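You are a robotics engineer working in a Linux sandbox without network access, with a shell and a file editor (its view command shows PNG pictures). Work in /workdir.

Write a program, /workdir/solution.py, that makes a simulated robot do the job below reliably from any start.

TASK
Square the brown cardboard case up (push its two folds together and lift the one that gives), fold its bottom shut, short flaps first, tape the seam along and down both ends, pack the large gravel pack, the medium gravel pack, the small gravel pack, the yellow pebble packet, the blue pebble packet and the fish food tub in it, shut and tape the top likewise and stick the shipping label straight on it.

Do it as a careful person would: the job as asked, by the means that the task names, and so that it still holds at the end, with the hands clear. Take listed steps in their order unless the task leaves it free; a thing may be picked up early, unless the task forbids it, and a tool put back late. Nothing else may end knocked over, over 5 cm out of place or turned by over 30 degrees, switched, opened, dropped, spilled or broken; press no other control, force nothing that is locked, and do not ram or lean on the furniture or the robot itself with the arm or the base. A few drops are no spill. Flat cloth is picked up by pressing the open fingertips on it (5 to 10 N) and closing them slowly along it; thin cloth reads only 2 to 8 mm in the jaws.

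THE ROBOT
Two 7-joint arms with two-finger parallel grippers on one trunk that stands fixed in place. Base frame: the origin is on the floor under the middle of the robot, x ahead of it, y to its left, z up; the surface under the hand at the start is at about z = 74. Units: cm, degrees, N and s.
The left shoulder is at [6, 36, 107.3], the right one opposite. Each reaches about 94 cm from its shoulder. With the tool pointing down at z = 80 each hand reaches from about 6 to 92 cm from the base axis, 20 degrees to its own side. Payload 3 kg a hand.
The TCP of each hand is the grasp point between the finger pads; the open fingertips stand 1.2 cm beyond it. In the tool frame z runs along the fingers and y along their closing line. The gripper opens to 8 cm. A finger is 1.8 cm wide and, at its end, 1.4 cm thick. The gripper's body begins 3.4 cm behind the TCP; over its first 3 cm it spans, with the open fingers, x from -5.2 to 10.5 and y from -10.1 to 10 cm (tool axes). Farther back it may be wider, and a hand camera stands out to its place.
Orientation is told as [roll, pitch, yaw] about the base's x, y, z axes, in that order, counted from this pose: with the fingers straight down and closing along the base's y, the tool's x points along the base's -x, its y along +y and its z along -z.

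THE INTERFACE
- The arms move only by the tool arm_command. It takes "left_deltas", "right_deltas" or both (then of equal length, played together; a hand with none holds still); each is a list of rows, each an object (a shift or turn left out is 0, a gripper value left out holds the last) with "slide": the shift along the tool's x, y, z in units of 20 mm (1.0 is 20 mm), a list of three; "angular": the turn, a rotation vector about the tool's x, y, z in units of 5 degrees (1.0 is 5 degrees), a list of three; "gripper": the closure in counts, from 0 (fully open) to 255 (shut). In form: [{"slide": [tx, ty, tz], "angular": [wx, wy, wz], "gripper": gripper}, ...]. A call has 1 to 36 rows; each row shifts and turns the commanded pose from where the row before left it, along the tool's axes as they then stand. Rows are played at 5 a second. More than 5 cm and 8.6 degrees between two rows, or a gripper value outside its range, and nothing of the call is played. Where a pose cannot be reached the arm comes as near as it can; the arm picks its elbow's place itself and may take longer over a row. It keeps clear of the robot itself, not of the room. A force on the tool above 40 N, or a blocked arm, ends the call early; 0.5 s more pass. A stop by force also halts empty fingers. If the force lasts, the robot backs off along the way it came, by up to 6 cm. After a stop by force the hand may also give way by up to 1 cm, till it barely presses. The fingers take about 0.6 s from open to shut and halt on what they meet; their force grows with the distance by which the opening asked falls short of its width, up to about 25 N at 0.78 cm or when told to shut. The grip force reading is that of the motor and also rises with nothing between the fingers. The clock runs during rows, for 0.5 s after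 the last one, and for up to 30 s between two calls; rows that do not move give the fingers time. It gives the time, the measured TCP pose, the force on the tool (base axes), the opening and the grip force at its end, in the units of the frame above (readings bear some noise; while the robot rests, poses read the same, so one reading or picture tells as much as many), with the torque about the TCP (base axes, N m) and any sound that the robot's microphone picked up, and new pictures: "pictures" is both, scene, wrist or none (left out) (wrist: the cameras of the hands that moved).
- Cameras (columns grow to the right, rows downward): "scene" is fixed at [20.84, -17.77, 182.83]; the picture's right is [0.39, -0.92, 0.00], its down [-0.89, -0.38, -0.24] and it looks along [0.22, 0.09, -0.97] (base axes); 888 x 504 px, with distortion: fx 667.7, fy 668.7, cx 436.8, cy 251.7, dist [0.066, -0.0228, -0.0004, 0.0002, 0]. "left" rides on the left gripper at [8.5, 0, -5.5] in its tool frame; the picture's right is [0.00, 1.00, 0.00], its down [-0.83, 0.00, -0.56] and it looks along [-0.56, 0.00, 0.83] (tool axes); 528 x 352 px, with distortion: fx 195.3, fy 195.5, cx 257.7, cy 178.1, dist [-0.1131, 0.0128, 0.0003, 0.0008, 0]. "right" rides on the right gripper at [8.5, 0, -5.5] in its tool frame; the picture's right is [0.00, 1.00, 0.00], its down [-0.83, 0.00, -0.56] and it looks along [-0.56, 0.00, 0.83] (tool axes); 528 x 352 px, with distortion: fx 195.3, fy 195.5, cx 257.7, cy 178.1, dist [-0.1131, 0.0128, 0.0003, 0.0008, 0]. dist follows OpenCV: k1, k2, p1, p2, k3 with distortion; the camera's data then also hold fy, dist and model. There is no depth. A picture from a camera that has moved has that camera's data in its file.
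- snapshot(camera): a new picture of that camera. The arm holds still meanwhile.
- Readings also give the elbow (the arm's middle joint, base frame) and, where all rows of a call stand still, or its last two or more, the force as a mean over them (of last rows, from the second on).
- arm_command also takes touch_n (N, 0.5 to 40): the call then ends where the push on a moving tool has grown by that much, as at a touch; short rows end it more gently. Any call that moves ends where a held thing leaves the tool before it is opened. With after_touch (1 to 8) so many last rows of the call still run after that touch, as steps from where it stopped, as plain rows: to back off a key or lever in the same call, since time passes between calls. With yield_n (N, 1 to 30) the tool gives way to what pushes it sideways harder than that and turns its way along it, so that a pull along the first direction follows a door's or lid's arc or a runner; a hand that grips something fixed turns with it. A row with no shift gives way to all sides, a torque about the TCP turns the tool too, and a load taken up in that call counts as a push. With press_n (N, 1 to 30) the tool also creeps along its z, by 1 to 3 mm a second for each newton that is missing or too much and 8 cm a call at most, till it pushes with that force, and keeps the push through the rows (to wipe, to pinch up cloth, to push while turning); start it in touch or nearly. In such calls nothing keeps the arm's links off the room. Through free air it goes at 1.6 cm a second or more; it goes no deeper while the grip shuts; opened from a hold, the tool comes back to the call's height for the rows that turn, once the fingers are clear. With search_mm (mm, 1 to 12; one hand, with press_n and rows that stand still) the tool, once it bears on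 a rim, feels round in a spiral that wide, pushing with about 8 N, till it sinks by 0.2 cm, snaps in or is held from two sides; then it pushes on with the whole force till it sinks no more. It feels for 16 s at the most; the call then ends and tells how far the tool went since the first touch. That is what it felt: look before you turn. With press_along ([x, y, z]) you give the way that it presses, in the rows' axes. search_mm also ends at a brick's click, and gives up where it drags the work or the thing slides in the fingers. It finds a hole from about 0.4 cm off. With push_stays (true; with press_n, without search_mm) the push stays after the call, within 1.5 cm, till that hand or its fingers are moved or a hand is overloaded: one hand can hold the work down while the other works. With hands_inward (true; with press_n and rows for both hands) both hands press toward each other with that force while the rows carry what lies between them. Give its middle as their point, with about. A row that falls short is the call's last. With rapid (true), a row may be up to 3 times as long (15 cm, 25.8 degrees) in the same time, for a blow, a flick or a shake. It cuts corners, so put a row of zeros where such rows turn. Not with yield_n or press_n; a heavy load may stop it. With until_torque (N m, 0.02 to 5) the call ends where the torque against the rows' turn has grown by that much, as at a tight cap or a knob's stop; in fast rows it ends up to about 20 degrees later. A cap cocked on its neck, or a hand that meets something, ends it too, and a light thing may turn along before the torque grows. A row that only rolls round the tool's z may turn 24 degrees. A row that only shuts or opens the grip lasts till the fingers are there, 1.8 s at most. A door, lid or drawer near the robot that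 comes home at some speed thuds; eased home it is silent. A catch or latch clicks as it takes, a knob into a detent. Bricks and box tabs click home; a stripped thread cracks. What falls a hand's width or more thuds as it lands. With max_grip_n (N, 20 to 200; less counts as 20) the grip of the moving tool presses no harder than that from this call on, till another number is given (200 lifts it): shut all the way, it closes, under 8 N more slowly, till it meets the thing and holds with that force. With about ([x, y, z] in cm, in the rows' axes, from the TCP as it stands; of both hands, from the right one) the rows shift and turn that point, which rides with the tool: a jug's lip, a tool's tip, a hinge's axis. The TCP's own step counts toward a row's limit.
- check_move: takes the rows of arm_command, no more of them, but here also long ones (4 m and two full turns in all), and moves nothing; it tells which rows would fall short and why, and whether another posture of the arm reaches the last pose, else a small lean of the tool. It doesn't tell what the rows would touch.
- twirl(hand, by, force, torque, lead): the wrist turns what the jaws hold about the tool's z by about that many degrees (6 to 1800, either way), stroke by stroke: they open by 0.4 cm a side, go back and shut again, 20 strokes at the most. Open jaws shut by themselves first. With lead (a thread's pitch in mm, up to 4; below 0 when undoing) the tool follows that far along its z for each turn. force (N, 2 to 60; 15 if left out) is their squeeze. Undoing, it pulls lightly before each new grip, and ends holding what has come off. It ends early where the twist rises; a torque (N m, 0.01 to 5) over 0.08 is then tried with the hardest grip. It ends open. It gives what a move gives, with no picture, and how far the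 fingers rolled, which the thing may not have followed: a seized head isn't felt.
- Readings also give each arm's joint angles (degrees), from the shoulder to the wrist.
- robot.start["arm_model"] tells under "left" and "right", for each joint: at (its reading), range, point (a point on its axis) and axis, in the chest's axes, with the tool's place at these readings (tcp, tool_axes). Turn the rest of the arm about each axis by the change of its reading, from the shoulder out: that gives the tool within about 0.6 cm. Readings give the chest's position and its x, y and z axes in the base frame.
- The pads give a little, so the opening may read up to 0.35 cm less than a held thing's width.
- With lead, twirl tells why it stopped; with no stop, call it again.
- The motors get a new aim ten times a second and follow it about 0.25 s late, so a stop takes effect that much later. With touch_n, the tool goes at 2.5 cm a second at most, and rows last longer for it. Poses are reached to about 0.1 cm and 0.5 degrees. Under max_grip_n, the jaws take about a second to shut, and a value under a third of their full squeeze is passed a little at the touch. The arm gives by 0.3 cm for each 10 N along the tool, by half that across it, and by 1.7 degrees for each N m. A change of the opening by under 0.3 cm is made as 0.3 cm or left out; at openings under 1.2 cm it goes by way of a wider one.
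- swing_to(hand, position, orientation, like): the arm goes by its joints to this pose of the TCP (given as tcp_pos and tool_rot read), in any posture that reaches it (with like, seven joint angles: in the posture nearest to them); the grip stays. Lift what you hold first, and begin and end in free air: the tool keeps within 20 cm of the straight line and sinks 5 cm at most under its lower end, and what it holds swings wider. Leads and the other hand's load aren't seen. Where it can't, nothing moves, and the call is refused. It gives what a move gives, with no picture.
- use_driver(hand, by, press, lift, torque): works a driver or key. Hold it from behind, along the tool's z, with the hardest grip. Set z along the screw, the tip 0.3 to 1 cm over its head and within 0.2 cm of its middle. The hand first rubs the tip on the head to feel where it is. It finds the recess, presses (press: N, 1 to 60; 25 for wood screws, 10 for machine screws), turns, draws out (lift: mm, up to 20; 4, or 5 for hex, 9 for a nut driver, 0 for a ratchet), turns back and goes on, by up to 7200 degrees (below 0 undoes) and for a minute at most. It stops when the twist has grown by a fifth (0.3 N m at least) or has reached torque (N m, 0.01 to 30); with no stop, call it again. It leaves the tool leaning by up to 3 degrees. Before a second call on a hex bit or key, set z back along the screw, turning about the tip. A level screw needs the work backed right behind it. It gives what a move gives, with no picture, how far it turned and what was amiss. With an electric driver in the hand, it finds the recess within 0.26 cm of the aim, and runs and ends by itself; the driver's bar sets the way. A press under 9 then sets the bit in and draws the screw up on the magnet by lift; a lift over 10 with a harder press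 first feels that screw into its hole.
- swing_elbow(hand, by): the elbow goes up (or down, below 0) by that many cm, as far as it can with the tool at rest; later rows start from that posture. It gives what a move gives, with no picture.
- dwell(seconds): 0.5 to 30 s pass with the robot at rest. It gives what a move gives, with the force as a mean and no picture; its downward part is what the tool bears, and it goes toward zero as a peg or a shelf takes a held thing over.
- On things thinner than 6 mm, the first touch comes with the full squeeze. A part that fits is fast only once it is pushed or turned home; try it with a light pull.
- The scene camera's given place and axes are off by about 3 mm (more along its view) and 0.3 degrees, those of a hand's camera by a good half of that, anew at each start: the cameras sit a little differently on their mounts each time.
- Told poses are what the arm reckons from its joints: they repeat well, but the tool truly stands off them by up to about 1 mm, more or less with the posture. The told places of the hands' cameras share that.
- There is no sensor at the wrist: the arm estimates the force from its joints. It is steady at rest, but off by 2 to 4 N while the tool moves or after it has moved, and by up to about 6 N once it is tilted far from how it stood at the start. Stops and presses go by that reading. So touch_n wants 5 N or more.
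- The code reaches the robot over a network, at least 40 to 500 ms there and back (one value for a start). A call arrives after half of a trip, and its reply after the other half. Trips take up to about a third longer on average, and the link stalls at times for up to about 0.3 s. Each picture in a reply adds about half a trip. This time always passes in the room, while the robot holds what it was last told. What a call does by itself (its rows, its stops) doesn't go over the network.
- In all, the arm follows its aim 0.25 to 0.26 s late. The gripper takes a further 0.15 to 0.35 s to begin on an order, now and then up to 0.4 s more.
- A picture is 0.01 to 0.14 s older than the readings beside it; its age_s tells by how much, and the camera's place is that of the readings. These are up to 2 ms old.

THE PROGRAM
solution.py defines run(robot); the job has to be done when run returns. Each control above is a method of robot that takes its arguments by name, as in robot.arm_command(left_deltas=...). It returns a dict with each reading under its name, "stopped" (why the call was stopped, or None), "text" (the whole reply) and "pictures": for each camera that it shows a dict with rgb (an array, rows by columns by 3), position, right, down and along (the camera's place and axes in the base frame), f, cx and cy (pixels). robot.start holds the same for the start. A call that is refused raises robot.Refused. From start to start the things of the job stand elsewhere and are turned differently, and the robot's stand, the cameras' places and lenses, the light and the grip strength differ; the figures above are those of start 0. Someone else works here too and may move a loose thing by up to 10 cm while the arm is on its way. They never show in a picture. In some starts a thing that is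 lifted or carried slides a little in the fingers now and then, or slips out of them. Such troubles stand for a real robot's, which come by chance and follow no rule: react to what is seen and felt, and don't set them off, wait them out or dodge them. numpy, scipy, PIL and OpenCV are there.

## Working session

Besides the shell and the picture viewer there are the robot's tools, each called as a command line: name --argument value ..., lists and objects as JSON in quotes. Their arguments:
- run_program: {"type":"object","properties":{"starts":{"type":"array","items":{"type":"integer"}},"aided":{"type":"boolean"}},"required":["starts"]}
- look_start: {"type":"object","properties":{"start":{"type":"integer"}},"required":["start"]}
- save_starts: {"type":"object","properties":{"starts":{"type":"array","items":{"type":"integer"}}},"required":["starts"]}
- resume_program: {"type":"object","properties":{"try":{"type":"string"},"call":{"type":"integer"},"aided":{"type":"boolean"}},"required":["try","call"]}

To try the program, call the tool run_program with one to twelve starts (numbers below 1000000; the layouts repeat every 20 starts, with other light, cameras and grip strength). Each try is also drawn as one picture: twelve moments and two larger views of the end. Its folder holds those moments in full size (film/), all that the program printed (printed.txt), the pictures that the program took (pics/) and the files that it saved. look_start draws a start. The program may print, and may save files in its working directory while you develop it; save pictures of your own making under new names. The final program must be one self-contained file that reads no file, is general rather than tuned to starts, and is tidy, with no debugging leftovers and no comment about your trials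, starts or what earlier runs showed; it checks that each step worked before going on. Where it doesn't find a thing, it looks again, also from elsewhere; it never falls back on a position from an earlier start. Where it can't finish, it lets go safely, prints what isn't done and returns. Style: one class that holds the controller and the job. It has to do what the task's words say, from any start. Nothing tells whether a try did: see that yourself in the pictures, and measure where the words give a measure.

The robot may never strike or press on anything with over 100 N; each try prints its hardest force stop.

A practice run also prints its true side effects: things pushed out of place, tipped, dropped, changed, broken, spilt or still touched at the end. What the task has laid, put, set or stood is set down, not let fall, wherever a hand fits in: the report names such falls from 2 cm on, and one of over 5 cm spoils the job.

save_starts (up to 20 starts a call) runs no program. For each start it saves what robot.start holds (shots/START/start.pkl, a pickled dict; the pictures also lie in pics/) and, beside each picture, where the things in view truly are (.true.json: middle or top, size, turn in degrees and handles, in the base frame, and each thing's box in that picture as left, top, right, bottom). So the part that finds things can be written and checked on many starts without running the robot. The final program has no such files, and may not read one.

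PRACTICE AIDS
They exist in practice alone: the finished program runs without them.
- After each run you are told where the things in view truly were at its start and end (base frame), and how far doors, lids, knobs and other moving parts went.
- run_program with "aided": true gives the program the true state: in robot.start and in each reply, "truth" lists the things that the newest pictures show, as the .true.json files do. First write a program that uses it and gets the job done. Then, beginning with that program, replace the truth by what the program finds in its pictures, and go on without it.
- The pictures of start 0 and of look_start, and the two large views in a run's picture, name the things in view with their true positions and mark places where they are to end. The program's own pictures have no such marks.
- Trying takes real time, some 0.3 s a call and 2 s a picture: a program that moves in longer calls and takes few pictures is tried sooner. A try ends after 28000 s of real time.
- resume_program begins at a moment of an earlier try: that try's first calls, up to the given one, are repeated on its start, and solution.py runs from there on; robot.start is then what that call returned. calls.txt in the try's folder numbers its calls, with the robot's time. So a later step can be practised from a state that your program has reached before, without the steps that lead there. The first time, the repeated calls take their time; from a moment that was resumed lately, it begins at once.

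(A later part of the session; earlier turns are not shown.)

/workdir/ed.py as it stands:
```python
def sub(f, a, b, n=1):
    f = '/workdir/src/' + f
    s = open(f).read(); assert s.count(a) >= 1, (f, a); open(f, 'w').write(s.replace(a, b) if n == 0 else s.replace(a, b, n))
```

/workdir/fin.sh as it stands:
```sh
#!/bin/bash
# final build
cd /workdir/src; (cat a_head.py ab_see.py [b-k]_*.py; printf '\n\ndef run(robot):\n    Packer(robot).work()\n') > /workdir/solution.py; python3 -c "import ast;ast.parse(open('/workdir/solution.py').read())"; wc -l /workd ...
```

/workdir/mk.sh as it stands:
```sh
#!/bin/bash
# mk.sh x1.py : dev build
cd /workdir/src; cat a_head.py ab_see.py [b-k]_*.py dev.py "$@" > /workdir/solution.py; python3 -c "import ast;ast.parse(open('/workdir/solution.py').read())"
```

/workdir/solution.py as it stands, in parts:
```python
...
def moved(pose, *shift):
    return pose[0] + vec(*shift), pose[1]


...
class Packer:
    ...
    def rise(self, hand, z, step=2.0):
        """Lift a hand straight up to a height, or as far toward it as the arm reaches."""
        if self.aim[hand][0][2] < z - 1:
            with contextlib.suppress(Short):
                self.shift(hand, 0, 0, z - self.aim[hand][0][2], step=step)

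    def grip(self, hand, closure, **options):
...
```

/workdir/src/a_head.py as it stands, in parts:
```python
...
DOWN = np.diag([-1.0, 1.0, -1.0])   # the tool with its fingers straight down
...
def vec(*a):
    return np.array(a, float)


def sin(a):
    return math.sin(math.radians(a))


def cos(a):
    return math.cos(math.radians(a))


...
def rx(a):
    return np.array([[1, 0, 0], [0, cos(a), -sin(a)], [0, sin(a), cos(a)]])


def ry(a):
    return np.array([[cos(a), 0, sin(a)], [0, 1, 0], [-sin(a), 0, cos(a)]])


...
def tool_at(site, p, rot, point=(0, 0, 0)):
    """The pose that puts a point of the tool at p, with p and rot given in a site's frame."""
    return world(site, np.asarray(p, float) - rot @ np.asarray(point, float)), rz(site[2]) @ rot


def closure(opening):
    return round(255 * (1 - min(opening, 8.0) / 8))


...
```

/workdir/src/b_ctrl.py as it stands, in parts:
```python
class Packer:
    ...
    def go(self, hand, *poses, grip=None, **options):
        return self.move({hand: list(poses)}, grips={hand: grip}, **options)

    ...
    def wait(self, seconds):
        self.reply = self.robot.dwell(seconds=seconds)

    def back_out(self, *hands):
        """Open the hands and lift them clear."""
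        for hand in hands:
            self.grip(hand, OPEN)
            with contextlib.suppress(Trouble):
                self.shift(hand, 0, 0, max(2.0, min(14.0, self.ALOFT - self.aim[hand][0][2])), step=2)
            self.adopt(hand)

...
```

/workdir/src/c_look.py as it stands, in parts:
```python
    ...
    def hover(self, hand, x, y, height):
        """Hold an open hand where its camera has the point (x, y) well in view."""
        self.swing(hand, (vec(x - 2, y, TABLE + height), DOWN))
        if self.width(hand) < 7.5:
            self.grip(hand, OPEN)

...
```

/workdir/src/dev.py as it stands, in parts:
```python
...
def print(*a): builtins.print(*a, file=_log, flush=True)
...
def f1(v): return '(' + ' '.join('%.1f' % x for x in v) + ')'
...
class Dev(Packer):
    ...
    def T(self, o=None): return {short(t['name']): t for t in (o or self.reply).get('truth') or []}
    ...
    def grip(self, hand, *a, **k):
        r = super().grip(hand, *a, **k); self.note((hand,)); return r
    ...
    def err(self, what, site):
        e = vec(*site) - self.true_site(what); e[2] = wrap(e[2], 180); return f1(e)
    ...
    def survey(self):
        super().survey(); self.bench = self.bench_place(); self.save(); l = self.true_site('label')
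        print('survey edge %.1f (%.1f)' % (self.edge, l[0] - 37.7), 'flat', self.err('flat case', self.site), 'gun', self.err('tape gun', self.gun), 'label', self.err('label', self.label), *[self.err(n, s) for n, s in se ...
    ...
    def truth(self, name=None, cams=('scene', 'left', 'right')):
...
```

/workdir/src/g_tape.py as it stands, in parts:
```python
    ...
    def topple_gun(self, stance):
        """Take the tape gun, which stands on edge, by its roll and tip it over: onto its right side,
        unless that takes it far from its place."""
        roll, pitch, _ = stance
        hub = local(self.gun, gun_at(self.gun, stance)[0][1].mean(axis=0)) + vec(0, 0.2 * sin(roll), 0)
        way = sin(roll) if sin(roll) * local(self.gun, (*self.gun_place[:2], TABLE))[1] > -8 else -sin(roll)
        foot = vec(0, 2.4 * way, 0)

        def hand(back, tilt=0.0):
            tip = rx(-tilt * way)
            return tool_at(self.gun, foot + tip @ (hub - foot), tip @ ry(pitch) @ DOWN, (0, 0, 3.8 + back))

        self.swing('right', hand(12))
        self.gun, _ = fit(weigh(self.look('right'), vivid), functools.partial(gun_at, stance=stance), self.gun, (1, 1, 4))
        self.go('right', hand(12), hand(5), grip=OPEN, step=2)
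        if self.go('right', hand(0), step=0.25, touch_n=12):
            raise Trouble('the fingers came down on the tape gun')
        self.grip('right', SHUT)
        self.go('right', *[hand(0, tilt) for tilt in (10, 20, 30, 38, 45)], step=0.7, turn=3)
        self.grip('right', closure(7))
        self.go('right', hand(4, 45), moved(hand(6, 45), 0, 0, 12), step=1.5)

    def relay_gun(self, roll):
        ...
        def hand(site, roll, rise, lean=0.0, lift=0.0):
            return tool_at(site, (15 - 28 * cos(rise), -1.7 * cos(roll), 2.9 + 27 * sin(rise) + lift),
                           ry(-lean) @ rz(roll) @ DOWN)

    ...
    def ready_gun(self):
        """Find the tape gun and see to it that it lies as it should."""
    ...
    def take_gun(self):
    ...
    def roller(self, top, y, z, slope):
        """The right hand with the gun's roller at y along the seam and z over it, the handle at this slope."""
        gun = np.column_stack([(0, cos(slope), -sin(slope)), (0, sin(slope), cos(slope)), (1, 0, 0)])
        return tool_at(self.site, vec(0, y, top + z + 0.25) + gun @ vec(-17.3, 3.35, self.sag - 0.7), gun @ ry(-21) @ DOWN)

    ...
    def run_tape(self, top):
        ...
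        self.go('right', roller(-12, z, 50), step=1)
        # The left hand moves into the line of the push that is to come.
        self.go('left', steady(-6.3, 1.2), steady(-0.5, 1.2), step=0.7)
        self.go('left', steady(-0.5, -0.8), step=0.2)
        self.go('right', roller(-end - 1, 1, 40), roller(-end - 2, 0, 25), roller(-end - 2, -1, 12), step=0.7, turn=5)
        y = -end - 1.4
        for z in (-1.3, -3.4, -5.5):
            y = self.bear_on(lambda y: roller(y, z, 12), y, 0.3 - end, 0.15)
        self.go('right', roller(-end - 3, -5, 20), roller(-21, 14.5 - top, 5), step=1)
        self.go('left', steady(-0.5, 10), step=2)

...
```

```bash
cd /workdir; cat > tmp/e1.py <<'E'
from ed import sub
sub('g_tape.py', "roller(-21, 14.5 - top, 5), step=1)", "roller(-22, max(1, 14.5 - top), 5), step=1)")
E
python3 -c "exec(open('tmp/e1.py').read())"
cat > src/x27.py <<'E'
def main(b):
    b.survey(); b.ready_gun(); b.show = ('gun',)
    b.state = lambda T: ' '.join('%s%s y%.0f t%s' % (k, f1(T[k]['centre']), T[k]['yaw'], T[k].get('tilt')) for k in ('gun',) if k in T)
    topple = b.topple_gun
    def t2(st):
        g = vec(*b.gun)
        try: topple(st)
        finally: print('  refined', f1(vec(*b.gun) - g), 'err', b.err('tape gun', b.gun))
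    b.topple_gun = t2
    for k, (p, yaw) in enumerate([(48, -30), (30, 0)]):
        try:
            gun = b.gun
            b.take_gun()
            pl = b.gun_place[0] - 3, b.gun_place[1] + 2, b.gun_place[2] + yaw
            R = ry(p) @ rx(-90); h = 5.35 + 3.8 * sin(p) + 0.85 * cos(p)
            def at(up): return tool_at(pl, vec(0, 0, h + up) + R @ vec(-3.2, -1.7, 0), R @ ry(-21) @ DOWN)
            try:
                b.go('right', at(12), at(2), step=2); b.go('right', at(-0.2), step=0.3, touch_n=8)
            except Trouble as e: print('set', e)
            b.grip('right', closure(3.5)); q, rot = b.aim['right']
            try: b.go('right', (q - 8 * rot[:, 2], rot), step=1)
            except Trouble: pass
            b.back_out('right'); b.wait(1); b.hover('right', *pl[:2], 30)
            t = b.T(b.robot.snapshot(camera='right')).get('gun')
            print('c%d drop' % b.robot.n, p, yaw, t and (f1(vec(*t['centre']) - (*b.gun_place[:2], 74)), t['yaw'], t['tilt']))
            b.gun = b.gun_place; b.ready_gun()
        except Trouble as e:
            print('T', e); b.truth('t%d' % k); b.back_out('right'); b.ready_gun()
E
./mk.sh x27.py
```

```text
(no output)
```

run_program --starts '[1,8,14]' --aided true

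```text
start 1: the program ran to its end; ended at 300 s after 137 calls; force stops 0; side effects: none; picture: runs/136_start1/film.png
truly, at the start (base frame, cm): brown cardboard case middle [44.6, -13.7, 74.1], turned -95.0 degrees; large gravel pack middle [47.1, 15.1, 76.3], turned 4.0 degrees; brown cardboard case inside top [40.1, -13.3, 82.3], turned -95.0 degrees; medium gravel pack middle [46.2, 23.3, 76.0], turned 7.0 degrees; small gravel pack middle [45.3, 31.6, 75.8], turned 10.0 degrees; yellow pebble packet middle [36.4, 14.0, 75.7], turned 8.0 degrees; blue pebble packet middle [35.5, 22.2, 75.7], turned 3.0 degrees; fish food tub middle [34.7, 30.5, 76.3], turned 6.0 degrees; shipping label middle [63.6, -49.3, 81.5], turned -88.0 degrees; order tray middle [41.7, 22.9, 74.6], turned 6.0 degrees; teal t-shirt middle [71.1, 27.9, 77.4], its own corners (two of the hem, then the upper outer ends) [[72.3, 24.7, 75.2], [73.0, 27.3, 74.5], [79.8, 33.8, 74.5], [61.2, 25.2, 74.6]], the middle of its top edge [69.5, 32.3, 74.6], 21% lying open; pink washing tub middle [71.0, 27.8, 77.5], turned 0.0 degrees; brown cardboard case back top flap middle [52.2, -30.4, 75.0], turned to 0.0 degrees (shut 90.0, open 0.0); cardboard case leaflet middle [81.2, -11.6, 87.3], turned -82.0 degrees; brown cardboard case right top flap middle [51.5, -34.3, 74.4], turned to -0.0 degrees (shut 90.0, open 0.0); brown cardboard case front top flap middle [53.6, -14.4, 74.1], turned to 0.0 degrees (shut 90.0, open 0.0)
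truly, at the end (base frame, cm): large gravel pack middle [47.1, 15.1, 76.3], turned 4.0 degrees; brown cardboard case inside top [40.1, -13.3, 82.3], turned -95.0 degrees; medium gravel pack middle [46.2, 23.3, 76.0], turned 7.0 degrees; small gravel pack middle [45.3, 31.6, 75.8], turned 10.0 degrees; yellow pebble packet middle [36.4, 14.0, 75.7], turned 8.0 degrees; blue pebble packet middle [35.5, 22.2, 75.7], turned 3.0 degrees; fish food tub middle [34.7, 30.5, 76.3], turned 6.0 degrees; shipping label middle [63.6, -49.3, 81.5], turned -88.0 degrees; blue tape gun middle [46.9, -66.7, 76.9], turned 12.0 degrees; label feeder middle [67.1, -49.2, 77.7], turned -88.0 degrees; order tray middle [41.7, 22.9, 74.6], turned 6.0 degrees; brown cardboard case right wall middle [42.9, -33.6, 74.4], turned to 2.0 degrees (shut 90.0, open 0.0); brown cardboard case right top flap middle [51.5, -34.3, 74.4], turned to -0.0 degrees (shut 90.0, open 0.0); brown cardboard case right bottom flap middle [34.2, -32.9, 74.4], turned to -0.0 degrees (shut 90.0, open 0.0)
truly, parts that move: brown cardboard case back top flap turns from 90 (shut) to 0 (open) degrees: 0 at the start, 0 to 0 on the way, 0 at the end; brown cardboard case right top flap turns from 90 (shut) to 0 (open) degrees: -0 at the start, -0 to -0 on the way, -0 at the end; brown cardboard case front top flap turns from 90 (shut) to 0 (open) degrees: 0 at the start, 0 to 0 on the way, 0 at the end; brown cardboard case back wall turns from 90 (shut) to 0 (open) degrees: 178 at the start, 178 to 178 on the way, 178 at the end; brown cardboard case left top flap turns from 90 (shut) to 0 (open) degrees: 0 at the start, 0 to 0 on the way, 0 at the end; brown cardboard case right bottom flap turns from 90 (shut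) to 0 (open) degrees: -0 at the start, -0 to -0 on the way, -0 at the end; brown cardboard case right wall turns from 90 (shut) to 0 (open) degrees: 2 at the start, 2 to 2 on the way, 2 at the end; brown cardboard case back bottom flap turns from 90 (shut) to 0 (open) degrees: 0 at the start, 0 to 0 on the way, 0 at the end

start 8: the program ran to its end; ended at 113 s after 63 calls; force stops 0; side effects: none; picture: runs/136_start8/film.png
truly, at the start (base frame, cm): brown cardboard case middle [64.0, -10.0, 74.1], turned -90.0 degrees; large gravel pack middle [51.2, 24.1, 76.3], turned -96.0 degrees; brown cardboard case inside top [59.5, -10.0, 82.3], turned -90.0 degrees; medium gravel pack middle [59.5, 23.5, 76.0], turned -93.0 degrees; small gravel pack middle [67.8, 23.0, 75.8], turned -90.0 degrees; yellow pebble packet middle [51.9, 34.7, 75.7], turned -92.0 degrees; blue pebble packet middle [60.2, 34.2, 75.7], turned -97.0 degrees; fish food tub middle [68.5, 33.7, 76.3], turned -94.0 degrees; shipping label middle [81.5, -45.0, 81.5], turned -90.0 degrees; order tray middle [59.8, 28.0, 74.6], turned -94.0 degrees; brown cardboard case back bottom flap middle [55.0, -26.0, 75.0], turned to 0.0 degrees (shut 90.0, open 0.0); brown cardboard case back wall middle [64.0, -26.0, 75.0], turned to 178.0 degrees (shut 90.0, open 0.0); brown cardboard case back top flap middle [73.1, -26.0, 75.0], turned to 0.0 degrees (shut 90.0, open 0.0); brown cardboard case front bottom flap middle [55.0, -10.0, 74.1], turned to 0.0 degrees (shut 90.0, open 0.0); brown cardboard case left bottom flap middle [55.3, -6.0, 74.8], turned to 0.0 degrees (shut 90.0, open 0.0); teal t-shirt middle [91.1, 32.9, 77.4], its own corners (two of the hem, then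 the upper outer ends) [[92.3, 29.7, 75.2], [92.9, 32.3, 74.5], [99.7, 38.8, 74.5], [81.2, 30.2, 74.6]], the middle of its top edge [89.4, 37.3, 74.6], 21% lying open
truly, at the end (base frame, cm): large gravel pack middle [51.2, 24.1, 76.3], turned -96.0 degrees; brown cardboard case inside top [59.5, -10.0, 82.3], turned -90.0 degrees; medium gravel pack middle [59.5, 23.5, 76.0], turned -93.0 degrees; small gravel pack middle [67.8, 23.0, 75.8], turned -90.0 degrees; yellow pebble packet middle [51.9, 34.7, 75.7], turned -92.0 degrees; blue pebble packet middle [60.2, 34.2, 75.7], turned -97.0 degrees; fish food tub middle [68.5, 33.7, 76.3], turned -94.0 degrees; shipping label middle [81.5, -45.0, 81.5], turned -90.0 degrees; blue tape gun middle [61.7, -54.6, 82.7], turned -17.0 degrees; label feeder middle [85.0, -45.0, 77.7], turned -90.0 degrees; brown cardboard case right top flap middle [72.7, -30.0, 74.4], turned to -0.0 degrees (shut 90.0, open 0.0); brown cardboard case right wall middle [64.0, -30.0, 74.4], turned to 2.0 degrees (shut 90.0, open 0.0); brown cardboard case right bottom flap middle [55.3, -30.0, 74.4], turned to -0.0 degrees (shut 90.0, open 0.0); brown cardboard case back top flap middle [73.1, -26.0, 75.0], turned to 0.0 degrees (shut 90.0, open 0.0); brown cardboard case back wall middle [64.0, -26.0, 75.0], turned to 178.0 degrees (shut 90.0, open 0.0); brown cardboard case back bottom flap middle [55.0, -26.0, 75.0], turned to 0.0 degrees (shut 90.0, open 0.0)
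truly, parts that move: brown cardboard case back bottom flap turns from 90 (shut) to 0 (open) degrees: 0 at the start, 0 to 0 on the way, 0 at the end; brown cardboard case back wall turns from 90 (shut) to 0 (open) degrees: 178 at the start, 178 to 178 on the way, 178 at the end; brown cardboard case back top flap turns from 90 (shut) to 0 (open) degrees: 0 at the start, 0 to 0 on the way, 0 at the end; brown cardboard case front bottom flap turns from 90 (shut) to 0 (open) degrees: 0 at the start, 0 to 0 on the way, 0 at the end; brown cardboard case left bottom flap turns from 90 (shut) to 0 (open) degrees: 0 at the start, 0 to 0 on the way, 0 at the end; brown cardboard case left wall turns from 90 (shut) to 0 (open) degrees: 2 at the start, 2 to 2 on the way, 2 at the end; brown cardboard case front top flap turns from 90 (shut) to 0 (open) degrees: 0 at the start, 0 to 0 on the way, 0 at the end; brown cardboard case right bottom flap turns from 90 (shut) to 0 (open) degrees: -0 at the start, -0 to -0 on the way, -0 at the end

start 14: the program ran to its end; ended at 227 s after 122 calls; force stops 0; side effects: none; picture: runs/136_start14/film.png
truly, at the start (base frame, cm): brown cardboard case middle [42.0, -8.1, 74.1], turned -83.0 degrees; large gravel pack middle [31.4, 13.4, 76.3], turned -93.0 degrees; brown cardboard case inside top [37.6, -8.6, 82.3], turned -83.0 degrees; medium gravel pack middle [39.7, 13.2, 76.0], turned -90.0 degrees; small gravel pack middle [48.0, 13.1, 75.8], turned -87.0 degrees; yellow pebble packet middle [31.6, 24.1, 75.7], turned -89.0 degrees; blue pebble packet middle [39.9, 23.9, 75.7], turned -94.0 degrees; fish food tub middle [48.2, 23.8, 76.3], turned -91.0 degrees; shipping label middle [64.8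, -44.0, 81.5], turned -91.0 degrees; cardboard case leaflet middle [76.3, -12.1, 87.3], turned -91.0 degrees; brown cardboard case back top flap middle [52.9, -22.9, 75.0], turned to 0.0 degrees (shut 90.0, open 0.0); brown cardboard case right top flap middle [53.0, -26.9, 74.4], turned to -0.0 degrees (shut 90.0, open 0.0); brown cardboard case front top flap middle [51.0, -7.0, 74.1], turned to 0.0 degrees (shut 90.0, open 0.0); brown cardboard case back wall middle [43.9, -24.0, 75.0], turned to 178.0 degrees (shut 90.0, open 0.0); brown cardboard case left top flap middle [50.2, -3.1, 74.8], turned to 0.0 degrees (shut 90.0, open 0.0); brown cardboard case right wall middle [44.3, -28.0, 74.4], turned to 2.0 degrees (shut 90.0, open 0.0)
truly, at the end (base frame, cm): large gravel pack middle [31.4, 13.4, 76.3], turned -93.0 degrees; brown cardboard case inside top [37.6, -8.6, 82.3], turned -83.0 degrees; medium gravel pack middle [39.7, 13.2, 76.0], turned -90.0 degrees; small gravel pack middle [48.0, 13.1, 75.8], turned -87.0 degrees; yellow pebble packet middle [31.6, 24.1, 75.7], turned -89.0 degrees; blue pebble packet middle [39.9, 23.9, 75.7], turned -94.0 degrees; fish food tub middle [48.2, 23.8, 76.3], turned -91.0 degrees; shipping label middle [64.8, -44.0, 81.5], turned -91.0 degrees; blue tape gun middle [32.4, -46.6, 76.7], turned 18.0 degrees; brown cardboard case right bottom flap middle [35.7, -28.9, 74.4], turned to -0.0 degrees (shut 90.0, open 0.0); brown cardboard case back bottom flap middle [34.9, -25.0, 75.0], turned to 0.0 degrees (shut 90.0, open 0.0); order tray middle [39.8, 17.7, 74.6], turned -91.0 degrees
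truly, parts that move: brown cardboard case back top flap turns from 90 (shut) to 0 (open) degrees: 0 at the start, 0 to 0 on the way, 0 at the end; brown cardboard case right top flap turns from 90 (shut) to 0 (open) degrees: -0 at the start, -0 to -0 on the way, -0 at the end; brown cardboard case front top flap turns from 90 (shut) to 0 (open) degrees: 0 at the start, 0 to 0 on the way, 0 at the end; brown cardboard case back wall turns from 90 (shut) to 0 (open) degrees: 178 at the start, 178 to 178 on the way, 178 at the end; brown cardboard case left top flap turns from 90 (shut) to 0 (open) degrees: 0 at the start, 0 to 0 on the way, 0 at the end; brown cardboard case right wall turns from 90 (shut) to 0 (open) degrees: 2 at the start, 2 to 2 on the way, 2 at the end; brown cardboard case right bottom flap turns from 90 (shut) to 0 (open) degrees: -0 at the start, -0 to -0 on the way, -0 at the end; brown cardboard case back bottom flap turns from 90 (shut) to 0 (open) degrees: 0 at the start, 0 to 0 on the way, 0 at the end
```

```bash
cd /workdir; for d in runs/136_*; do echo $d; grep -v '^survey\|^confirm' $d/log.txt | cut -c1-150; done
```

```text
runs/136_start1
c11 tape gun(45.5 -66.7 12.1) (0, 0, 2.9) err(0.5 -0.0 -0.9) q0.55 
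c16 confirm tape gun (1.4 1.1 3.4) q0.36 err (0.5 -0.0 -0.9)
c31 drop 48 -30 ('(-3.1 2.2 8.7)', -10.0, 90)
c35 tape gun(42.9 -64.5 -8.9) (-90, 48, 8.742711352219127) err(0.5 0.0 1.1) q0.32 
topple_gu:946 L(34.0 20.0 115.9) F(-1 -1 -1) R(49.4 -73.9 82.8) F(-1 -1 0) w7.00 gun(42.0 -76.4 76.9) y54 t0 c48 TROUBLE the right hand fell short of 
    q (26 -43 3 144 2 79 27) (-38 83 -13 23 12 136 -55) []
  refined (0.7 -0.2 -1.3) err (1.2 -0.2 -0.2)
T the right hand fell short of its aim
  truth t0 t=86 gun(42.0 -76.4 76.9) y54 t0
rise:515 L(34.0 20.0 115.9) F(-1 -2 -2) R(49.1 -73.8 98.8) F(-1 -1 -2) gun(42.0 -76.4 76.9) y54 t0 c54 TROUBLE the right hand fell short of its aim
    q (26 -43 3 144 2 79 27) (-41 67 -1 28 2 146 -52) []
c65 tape gun(42.3 -76.5 52.6) (0, 0, 2.9) err(0.3 -0.1 -1.4) q0.57 
c70 confirm tape gun (-0.0 1.9 5.0) q0.34 err (0.3 -0.1 -1.4)
c85 drop 30 0 ('(-1.6 4.2 8.7)', 2.0, 90)
c93 tape gun(44.4 -62.7 0.5) (-90, 48, 8.742711352219127) err(0.5 -0.2 -1.5) q0.48 
topple_gu:946 L(34.0 20.0 115.9) F(0 -2 -1) R(52.2 -70.6 83.7) F(-2 0 -1) w7.00 gun(45.2 -72.7 76.9) y63 t0 c103 TROUBLE the right hand fell short of 
    q (26 -44 3 144 2 79 27) (-38 80 10 28 -13 134 -56) []
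  refined (0.2 0.2 0.4) err (0.7 -0.0 -1.1)
T the right hand fell short of its aim
  truth t1 t=214 gun(45.2 -72.7 76.9) y63 t0
rise:515 L(34.0 20.0 115.9) F(1 -3 -2) R(52.1 -70.5 97.6) F(-1 0 0) gun(45.2 -72.7 76.9) y63 t0 c109 TROUBLE the right hand fell short of its aim
    q (26 -43 3 144 2 79 27) (-37 69 8 27 -11 146 -58) []
c120 tape gun(45.6 -72.7 61.3) (0, 0, 2.9) err(0.4 -0.0 -1.7) q0.55 
c137 tape gun(47.3 -66.7 11.3) (0, 0, 2.9) err(0.4 -0.0 -0.7) q0.56 
runs/136_start14
c11 tape gun(44.3 -58.9 10.4) (0, 0, 2.9) err(0.3 -0.1 -0.6) q0.58 
c31 drop 48 -30 ('(-3.1 2.2 8.7)', -13.0, 90)
c35 tape gun(41.8 -56.7 -11.5) (-90, 48, 8.742711352219127) err(0.6 -0.0 1.5) q0.33 
  refined (-0.1 -0.1 -0.9) err (0.5 -0.1 0.6)
c58 tape gun(39.8 -67.0 41.6) (0, 0, 2.9) err(0.4 -0.0 -0.4) q0.63 
back_out:551 L(34.0 20.0 116.0) F(-1 1 0) R(35.8 -50.3 88.3) F(-3 2 -2) gun(38.1 -53.0 81.9) y-6 t90 c73 TROUBLE the right hand fell short of its aim
    q (26 -44 3 144 2 79 28) (8 2 -2 174 -112 78 58) []
rise:515 L(34.0 20.0 116.0) F(-1 1 0) R(35.8 -50.3 88.4) F(-2 1 -2) gun(38.1 -53.0 82.0) y-6 t90 c75 TROUBLE the right hand fell short of its aim
    q (26 -44 3 144 2 79 28) (8 2 -2 174 -112 78 58) []
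c78 drop 30 0 ('(-9.5 3.8 4.6)', 11.0, 90)
c86 tape gun(35.5 -55.2 10.4) (90, -6.6, 4.6) err(0.7 -0.1 -0.6) q0.63 
  refined (-0.0 0.1 0.3) err (0.7 0.1 -0.3)
rise:515 L(34.0 20.0 116.0) F(-1 2 0) R(35.8 -42.9 99.8) F(-1 0 0) w7.00 gun(32.4 -46.6 76.7) y18 t174 c97 TROUBLE the right hand fell short of its ai
    q (26 -44 3 144 2 79 28) (114 37 -102 150 164 -33 -168) []
c105 tape gun(32.9 -46.7 16.9) (180, 0, 2.9) err(0.5 -0.1 -1.1) q0.56 
relay_gun:955 L(34.0 20.0 116.0) F(-2 2 0) R(19.9 -48.8 104.0) F(0 -2 2) gun(32.4 -46.6 76.7) y18 t174 c108 TROUBLE the right hand fell short of its a
    q (26 -44 3 144 2 79 28) (-78 -87 31 174 31 93 88) []
T the right hand fell short of its aim
  truth t1 t=212 gun(32.4 -46.6 76.7) y18 t174
c116 tape gun(32.7 -46.6 16.7) (180, 0, 2.9) err(0.3 -0.0 -1.3) q0.57 
relay_gun:955 L(34.0 20.0 116.0) F(-2 1 2) R(19.8 -48.7 104.2) F(0 -1 1) gun(32.4 -46.6 76.7) y18 t174 c119 TROUBLE the right hand fell short of its a
    q (26 -44 3 144 2 79 28) (-77 -87 30 174 30 92 89) []
ABORT the right hand fell short of its aim ['ready_gun:980', 'relay_gun:955', 'swing:537', 'go:501']
  truth abort t=227 gun(32.4 -46.6 76.7) y18 t174
runs/136_start8
c11 tape gun(64.5 -57.0 9.5) (0, 0, 2.9) err(0.5 0.0 -0.5) q0.55 
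c31 drop 48 -30 ('(-2.8 2.4 8.7)', -17.0, 90)
c39 tape gun(62.3 -54.6 -14.3) (-90, 48, 8.742711352219127) err(0.6 0.0 2.7) q0.34 
topple_gu:938 L(34.0 20.0 116.0) F(0 -2 -1) R(69.5 -57.8 98.3) F(0 -2 1) gun(61.7 -54.6 82.7) y-17 t90 c45 TROUBLE the right hand fell short of its ai
    q (26 -44 3 144 2 79 27) (-15 64 -10 28 4 120 -11) []
  refined (0.0 0.0 0.0) err (0.6 0.0 2.7)
T the right hand fell short of its aim
  truth t0 t=93 gun(61.7 -54.6 82.7) y-17 t90
back_out:551 L(34.0 20.0 116.0) F(-1 -1 0) R(69.3 -57.7 99.3) F(1 -3 -1) gun(61.7 -54.6 82.7) y-17 t90 c50 TROUBLE the right hand fell short of its ai
    q (26 -44 3 144 2 79 27) (-15 63 -9 28 3 121 -11) []
rise:515 L(34.0 20.0 116.0) F(0 -1 0) R(69.1 -57.6 100.5) F(1 -3 0) gun(61.7 -54.6 82.7) y-17 t90 c51 TROUBLE the right hand fell short of its aim
    q (26 -44 3 144 2 79 27) (-16 62 -7 28 2 122 -11) []
c54 tape gun(62.3 -54.5 -14.3) (-90, 48, 8.742711352219127) err(0.6 0.1 2.7) q0.39 
topple_gu:938 L(34.0 20.0 116.0) F(0 -1 1) R(69.7 -56.9 98.1) F(-1 -1 0) gun(61.7 -54.6 82.7) y-17 t90 c60 TROUBLE the right hand fell short of its ai
    q (26 -44 3 144 2 79 27) (-17 61 0 34 -2 117 -8) []
  refined (0.0 0.0 0.0) err (0.6 0.1 2.7)
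ABORT the right hand fell short of its aim ['ready_gun:978', 't2:1658', 'topple_gun:938', 'swing:537', 'go:501']
  truth abort t=111 gun(61.7 -54.6 82.7) y-17 t90
```

```bash
cd /workdir; cat > tmp/e1.py <<'E'
from ed import sub
sub('g_tape.py', "tip @ ry(pitch) @ DOWN", "tip @ ry(min(pitch, 37)) @ DOWN")
sub('g_tape.py', '''        self.go('right', hand(4, 45), moved(hand(6, 45), 0, 0, 12), step=1.5)
''', '''        with contextlib.suppress(Short):
            self.go('right', hand(4, 45), moved(hand(6, 45), 0, 0, 12), step=1.5)
''')
E
python3 -c "exec(open('tmp/e1.py').read())"; ./fin.sh; awk 'length>128' solution.py; python3 -m pyflakes solution.py 2>/dev/null; cp solution.py backup/sol_137.py; diff backup/sol_125.py solution.py | grep -c '^[<>]'
```

```text
1491 /workdir/solution.py
51
```

run_program --starts '[300,301,302,303,305,308,310,312,314,315,317,319]'

```text
start 300: the program ran to its end; ended at 983 s after 406 calls; force stops 0; side effects: none; picture: runs/137_start300/film.png
truly, at the start (base frame, cm): brown cardboard case middle [49.0, -20.0, 74.1], turned -90.0 degrees; large gravel pack middle [37.7, 2.0, 76.3], turned -92.0 degrees; brown cardboard case inside top [44.5, -20.0, 82.3], turned -90.0 degrees; medium gravel pack middle [46.0, 2.0, 76.0], turned -89.0 degrees; small gravel pack middle [54.3, 2.0, 75.8], turned -86.0 degrees; yellow pebble packet middle [37.7, 12.7, 75.7], turned -88.0 degrees; blue pebble packet middle [46.0, 12.7, 75.7], turned -93.0 degrees; fish food tub middle [54.3, 12.7, 76.3], turned -90.0 degrees; shipping label middle [66.5, -55.0, 81.5], turned -90.0 degrees; order tray middle [46.0, 6.5, 74.6], turned -90.0 degrees; brown cardboard case back wall middle [49.0, -36.0, 75.0], turned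 to 178.0 degrees (shut 90.0, open 0.0); brown cardboard case back bottom flap middle [40.0, -36.0, 75.0], turned to 0.0 degrees (shut 90.0, open 0.0); brown cardboard case left wall middle [49.0, -16.0, 74.8], turned to 2.0 degrees (shut 90.0, open 0.0); brown cardboard case left bottom flap middle [40.3, -16.0, 74.8], turned to 0.0 degrees (shut 90.0, open 0.0); brown cardboard case right wall middle [49.0, -40.0, 74.4], turned to 2.0 degrees (shut 90.0, open 0.0); brown cardboard case right bottom flap middle [40.3, -40.0, 74.4], turned to -0.0 degrees (shut 90.0, open 0.0)
truly, at the end (base frame, cm): brown cardboard case middle [56.9, -31.7, 79.1], turned -91.0 degrees; large gravel pack middle [48.1, -40.1, 76.6], turned 179.0 degrees; brown cardboard case inside top [48.8, -31.6, 74.7], turned -91.0 degrees; medium gravel pack middle [45.4, 2.5, 76.0], turned -84.0 degrees; small gravel pack middle [54.3, 2.0, 75.8], turned -86.0 degrees; yellow pebble packet middle [37.7, 12.7, 75.7], turned -88.0 degrees; blue pebble packet middle [46.0, 12.7, 75.7], turned -93.0 degrees; fish food tub middle [54.3, 12.7, 76.3], turned -90.0 degrees; shipping label middle [66.5, -55.0, 81.5], turned -90.0 degrees; brown cardboard case right top flap middle [48.7, -47.5, 86.0], turned to -57.3 degrees (shut 90.0, open 0.0); brown cardboard case back top flap middle [37.2, -32.0, 86.4], turned to -56.6 degrees (shut 90.0, open 0.0); brown cardboard case right wall middle [48.6, -44.1, 79.1], turned to 87.6 degrees (shut 90.0, open 0.0); brown cardboard case back wall middle [40.6, -32.1, 79.1], turned to 92.4 degrees (shut 90.0, open 0.0); brown cardboard case front top flap middle [60.3, -31.8, 86.4], turned to -56.1 degrees (shut 90.0, open 0.0); brown cardboard case right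 bottom flap middle [48.5, -40.0, 74.5], turned to 90.0 degrees (shut 90.0, open 0.0)
truly, parts that move: brown cardboard case back wall turns from 90 (shut) to 0 (open) degrees: 178 at the start, 46 to 178 on the way, 92.4 at the end; brown cardboard case back bottom flap turns from 90 (shut) to 0 (open) degrees: 0 at the start, 0 to 90.4 on the way, 90 at the end; brown cardboard case left wall turns from 90 (shut) to 0 (open) degrees: 2 at the start, 2 to 91.3 on the way, 87.6 at the end; brown cardboard case left bottom flap turns from 90 (shut) to 0 (open) degrees: 0 at the start, 0 to 150.4 on the way, 90 at the end; brown cardboard case right wall turns from 90 (shut) to 0 (open) degrees: 2 at the start, 2 to 134 on the way, 87.6 at the end; brown cardboard case right bottom flap turns from 90 (shut) to 0 (open) degrees: -0 at the start, -0 to 154.3 on the way, 90 at the end; brown cardboard case back top flap turns from 90 (shut) to 0 (open) degrees: 0 at the start, -97 to 1.2 on the way, -56.6 at the end; brown cardboard case front bottom flap turns from 90 (shut) to 0 (open) degrees: 0 at the start, 0 to 90.3 on the way, 90.3 at the end
Tape: 0.0 cm of the seam are bare, and it runs 7.0 and 6.0 cm down the ends.
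Trying again, as the left hand fell short of its aim.
Trying again, as the left hand fell short of its aim.
Trying again, as the left hand fell short of its aim.
Trying again, as the left hand fell short of its aim.
Trying again, as the left hand fell short of its aim.
Stopped, as the left hand fell short of its aim. Not done: packing the goods, shutting and taping the top, sticking on the label.

start 301: the program ran to its end; ended at 1101 s after 551 calls; force stops 0; side effects: none; picture: runs/137_start301/film.png
truly, at the start (base frame, cm): brown cardboard case middle [44.5, -13.7, 74.1], turned -95.0 degrees; large gravel pack middle [47.1, 15.1, 76.3], turned 4.0 degrees; brown cardboard case inside top [40.1, -13.3, 82.3], turned -95.0 degrees; medium gravel pack middle [46.2, 23.3, 76.0], turned 7.0 degrees; small gravel pack middle [45.3, 31.6, 75.8], turned 10.0 degrees; yellow pebble packet middle [36.4, 13.9, 75.7], turned 8.0 degrees; blue pebble packet middle [35.6, 22.2, 75.7], turned 3.0 degrees; fish food tub middle [34.7, 30.5, 76.3], turned 6.0 degrees; shipping label middle [63.6, -49.3, 81.5], turned -88.0 degrees; teal t-shirt middle [71.2, 27.9, 77.4], its own corners (two of the hem, then the upper outer ends) [[72.3, 24.7, 75.2], [73.0, 27.3, 74.5], [79.8, 33.7, 74.5], [61.2, 25.2, 74.6]], the middle of its top edge [69.5, 32.3, 74.6], 21% lying open; pink washing tub middle [71.0, 27.8, 77.5], turned 0.0 degrees; brown cardboard case back top flap middle [52.2, -30.4, 75.0], turned to 0.0 degrees (shut 90.0, open 0.0); order tray middle [41.7, 22.8, 74.6], turned 6.0 degrees; brown cardboard case back wall middle [43.2, -29.6, 75.0], turned to 178.0 degrees (shut 90.0, open 0.0); label feeder middle [67.1, -49.2, 77.7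], turned -88.0 degrees; brown cardboard case front top flap middle [53.6, -14.5, 74.1], turned to 0.0 degrees (shut 90.0, open 0.0)
truly, at the end (base frame, cm): brown cardboard case middle [53.8, -26.2, 79.1], turned -89.0 degrees; shipping label middle [41.2, -26.8, 84.3], turned 1.0 degrees; brown cardboard case right top flap middle [45.6, -34.5, 83.8], turned to 89.9 degrees (shut 90.0, open 0.0); brown cardboard case back top flap middle [41.5, -26.6, 84.1], turned to 90.2 degrees (shut 90.0, open 0.0); brown cardboard case right wall middle [45.7, -38.6, 79.1], turned to 88.8 degrees (shut 90.0, open 0.0); brown cardboard case front top flap middle [49.7, -26.2, 84.1], turned to 90.0 degrees (shut 90.0, open 0.0); order tray middle [41.7, 22.9, 74.6], turned 6.0 degrees; brown cardboard case back wall middle [37.5, -26.7, 79.1], turned to 91.2 degrees (shut 90.0, open 0.0)
truly, parts that move: brown cardboard case back top flap turns from 90 (shut) to 0 (open) degrees: 0 at the start, -99.5 to 90.3 on the way, 90.2 at the end; brown cardboard case back wall turns from 90 (shut) to 0 (open) degrees: 178 at the start, 46.2 to 178 on the way, 91.2 at the end; brown cardboard case front top flap turns from 90 (shut) to 0 (open) degrees: 0 at the start, -97.9 to 90.1 on the way, 90 at the end; brown cardboard case left top flap turns from 90 (shut) to 0 (open) degrees: 0 at the start, -97.8 to 101.9 on the way, 89.9 at the end; brown cardboard case back bottom flap turns from 90 (shut) to 0 (open) degrees: 0 at the start, 0 to 90.4 on the way, 90 at the end; brown cardboard case left wall turns from 90 (shut) to 0 (open) degrees: 2 at the start, 2 to 133.8 on the way, 88.8 at the end; brown cardboard case left bottom flap turns from 90 (shut) to 0 (open) degrees: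 0 at the start, 0 to 149.4 on the way, 89.7 at the end; brown cardboard case front bottom flap turns from 90 (shut) to 0 (open) degrees: 0 at the start, 0 to 90.5 on the way, 90 at the end
Tape: 0.0 cm of the seam are bare, and it runs 7.0 and 6.2 cm down the ends.
Trying again, as stopped in row 3 (right hand): the held thing left the tool.
Tape: 0.0 cm of the seam are bare, and it runs 7.0 and 7.0 cm down the ends.
Label: it lies 1 degrees off the line of the seam.
The case is packed, taped and labelled.

start 302: the program ran to its end; ended at 1073 s after 525 calls; force stops 0; side effects: none; picture: runs/137_start302/film.png
truly, at the start (base frame, cm): brown cardboard case middle [45.2, -10.0, 74.1], turned -75.0 degrees; large gravel pack middle [57.8, 32.0, 76.3], turned 89.0 degrees; brown cardboard case inside top [40.9, -11.1, 82.3], turned -75.0 degrees; medium gravel pack middle [49.5, 31.8, 76.0], turned 92.0 degrees; small gravel pack middle [41.2, 31.7, 75.8], turned 95.0 degrees; yellow pebble packet middle [58.0, 21.3, 75.7], turned 93.0 degrees; blue pebble packet middle [49.7, 21.2, 75.7], turned 88.0 degrees; fish food tub middle [41.4, 21.0, 76.3], turned 91.0 degrees; shipping label middle [71.5, -45.0, 81.5], turned -90.0 degrees; brown cardboard case back top flap middle [58.1, -23.0, 75.0], turned to 0.0 degrees (shut 90.0, open 0.0); order tray middle [49.5, 27.4, 74.6], turned 91.0 degrees; brown cardboard case back wall middle [49.4, -25.4, 75.0], turned to 178.0 degrees (shut 90.0, open 0.0); label feeder middle [75.0, -45.0, 77.7], turned -90.0 degrees; brown cardboard case back bottom flap middle [40.6, -27.8, 75.0], turned to 0.0 degrees (shut 90.0, open 0.0); brown cardboard case front top flap middle [53.9, -7.6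, 74.1], turned to 0.0 degrees (shut 90.0, open 0.0); brown cardboard case left top flap middle [52.5, -3.8, 74.8], turned to 0.0 degrees (shut 90.0, open 0.0)
truly, at the end (base frame, cm): brown cardboard case middle [60.0, -21.6, 79.1], turned -89.0 degrees; shipping label middle [47.5, -22.0, 84.3], turned 1.0 degrees; brown cardboard case right top flap middle [51.9, -30.0, 83.8], turned to 89.9 degrees (shut 90.0, open 0.0); brown cardboard case right wall middle [51.9, -34.0, 79.1], turned to 88.9 degrees (shut 90.0, open 0.0); brown cardboard case back top flap middle [47.7, -22.0, 84.1], turned to 90.2 degrees (shut 90.0, open 0.0)
truly, parts that move: brown cardboard case back top flap turns from 90 (shut) to 0 (open) degrees: 0 at the start, -97.8 to 90.3 on the way, 90.2 at the end; brown cardboard case back wall turns from 90 (shut) to 0 (open) degrees: 178 at the start, 46.5 to 178 on the way, 91.1 at the end; brown cardboard case back bottom flap turns from 90 (shut) to 0 (open) degrees: 0 at the start, 0 to 90.3 on the way, 90 at the end; brown cardboard case front top flap turns from 90 (shut) to 0 (open) degrees: 0 at the start, -95.2 to 90 on the way, 89.8 at the end; brown cardboard case left top flap turns from 90 (shut) to 0 (open) degrees: 0 at the start, -97.3 to 101.9 on the way, 89.9 at the end; brown cardboard case left wall turns from 90 (shut) to 0 (open) degrees: 2 at the start, 2 to 133.5 on the way, 88.9 at the end; brown cardboard case left bottom flap turns from 90 (shut) to 0 (open) degrees: 0 at the start, 0 to 146.4 on the way, 89.7 at the end; brown cardboard case front bottom flap turns from 90 (shut) to 0 (open) degrees: 0 at the start, 0 to 90.4 on the way, 90 at the end
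Tape: 0.0 cm of the seam are bare, and it runs 6.8 and 5.8 cm down the ends.
Tape: 0.0 cm of the seam are bare, and it runs 7.0 and 7.0 cm down the ends.
Label: it lies 0 degrees off the line of the seam.
The case is packed, taped and labelled.

start 303: the program ran to its end; ended at 1089 s after 529 calls; force stops 0; side effects: none; picture: runs/137_start303/film.png
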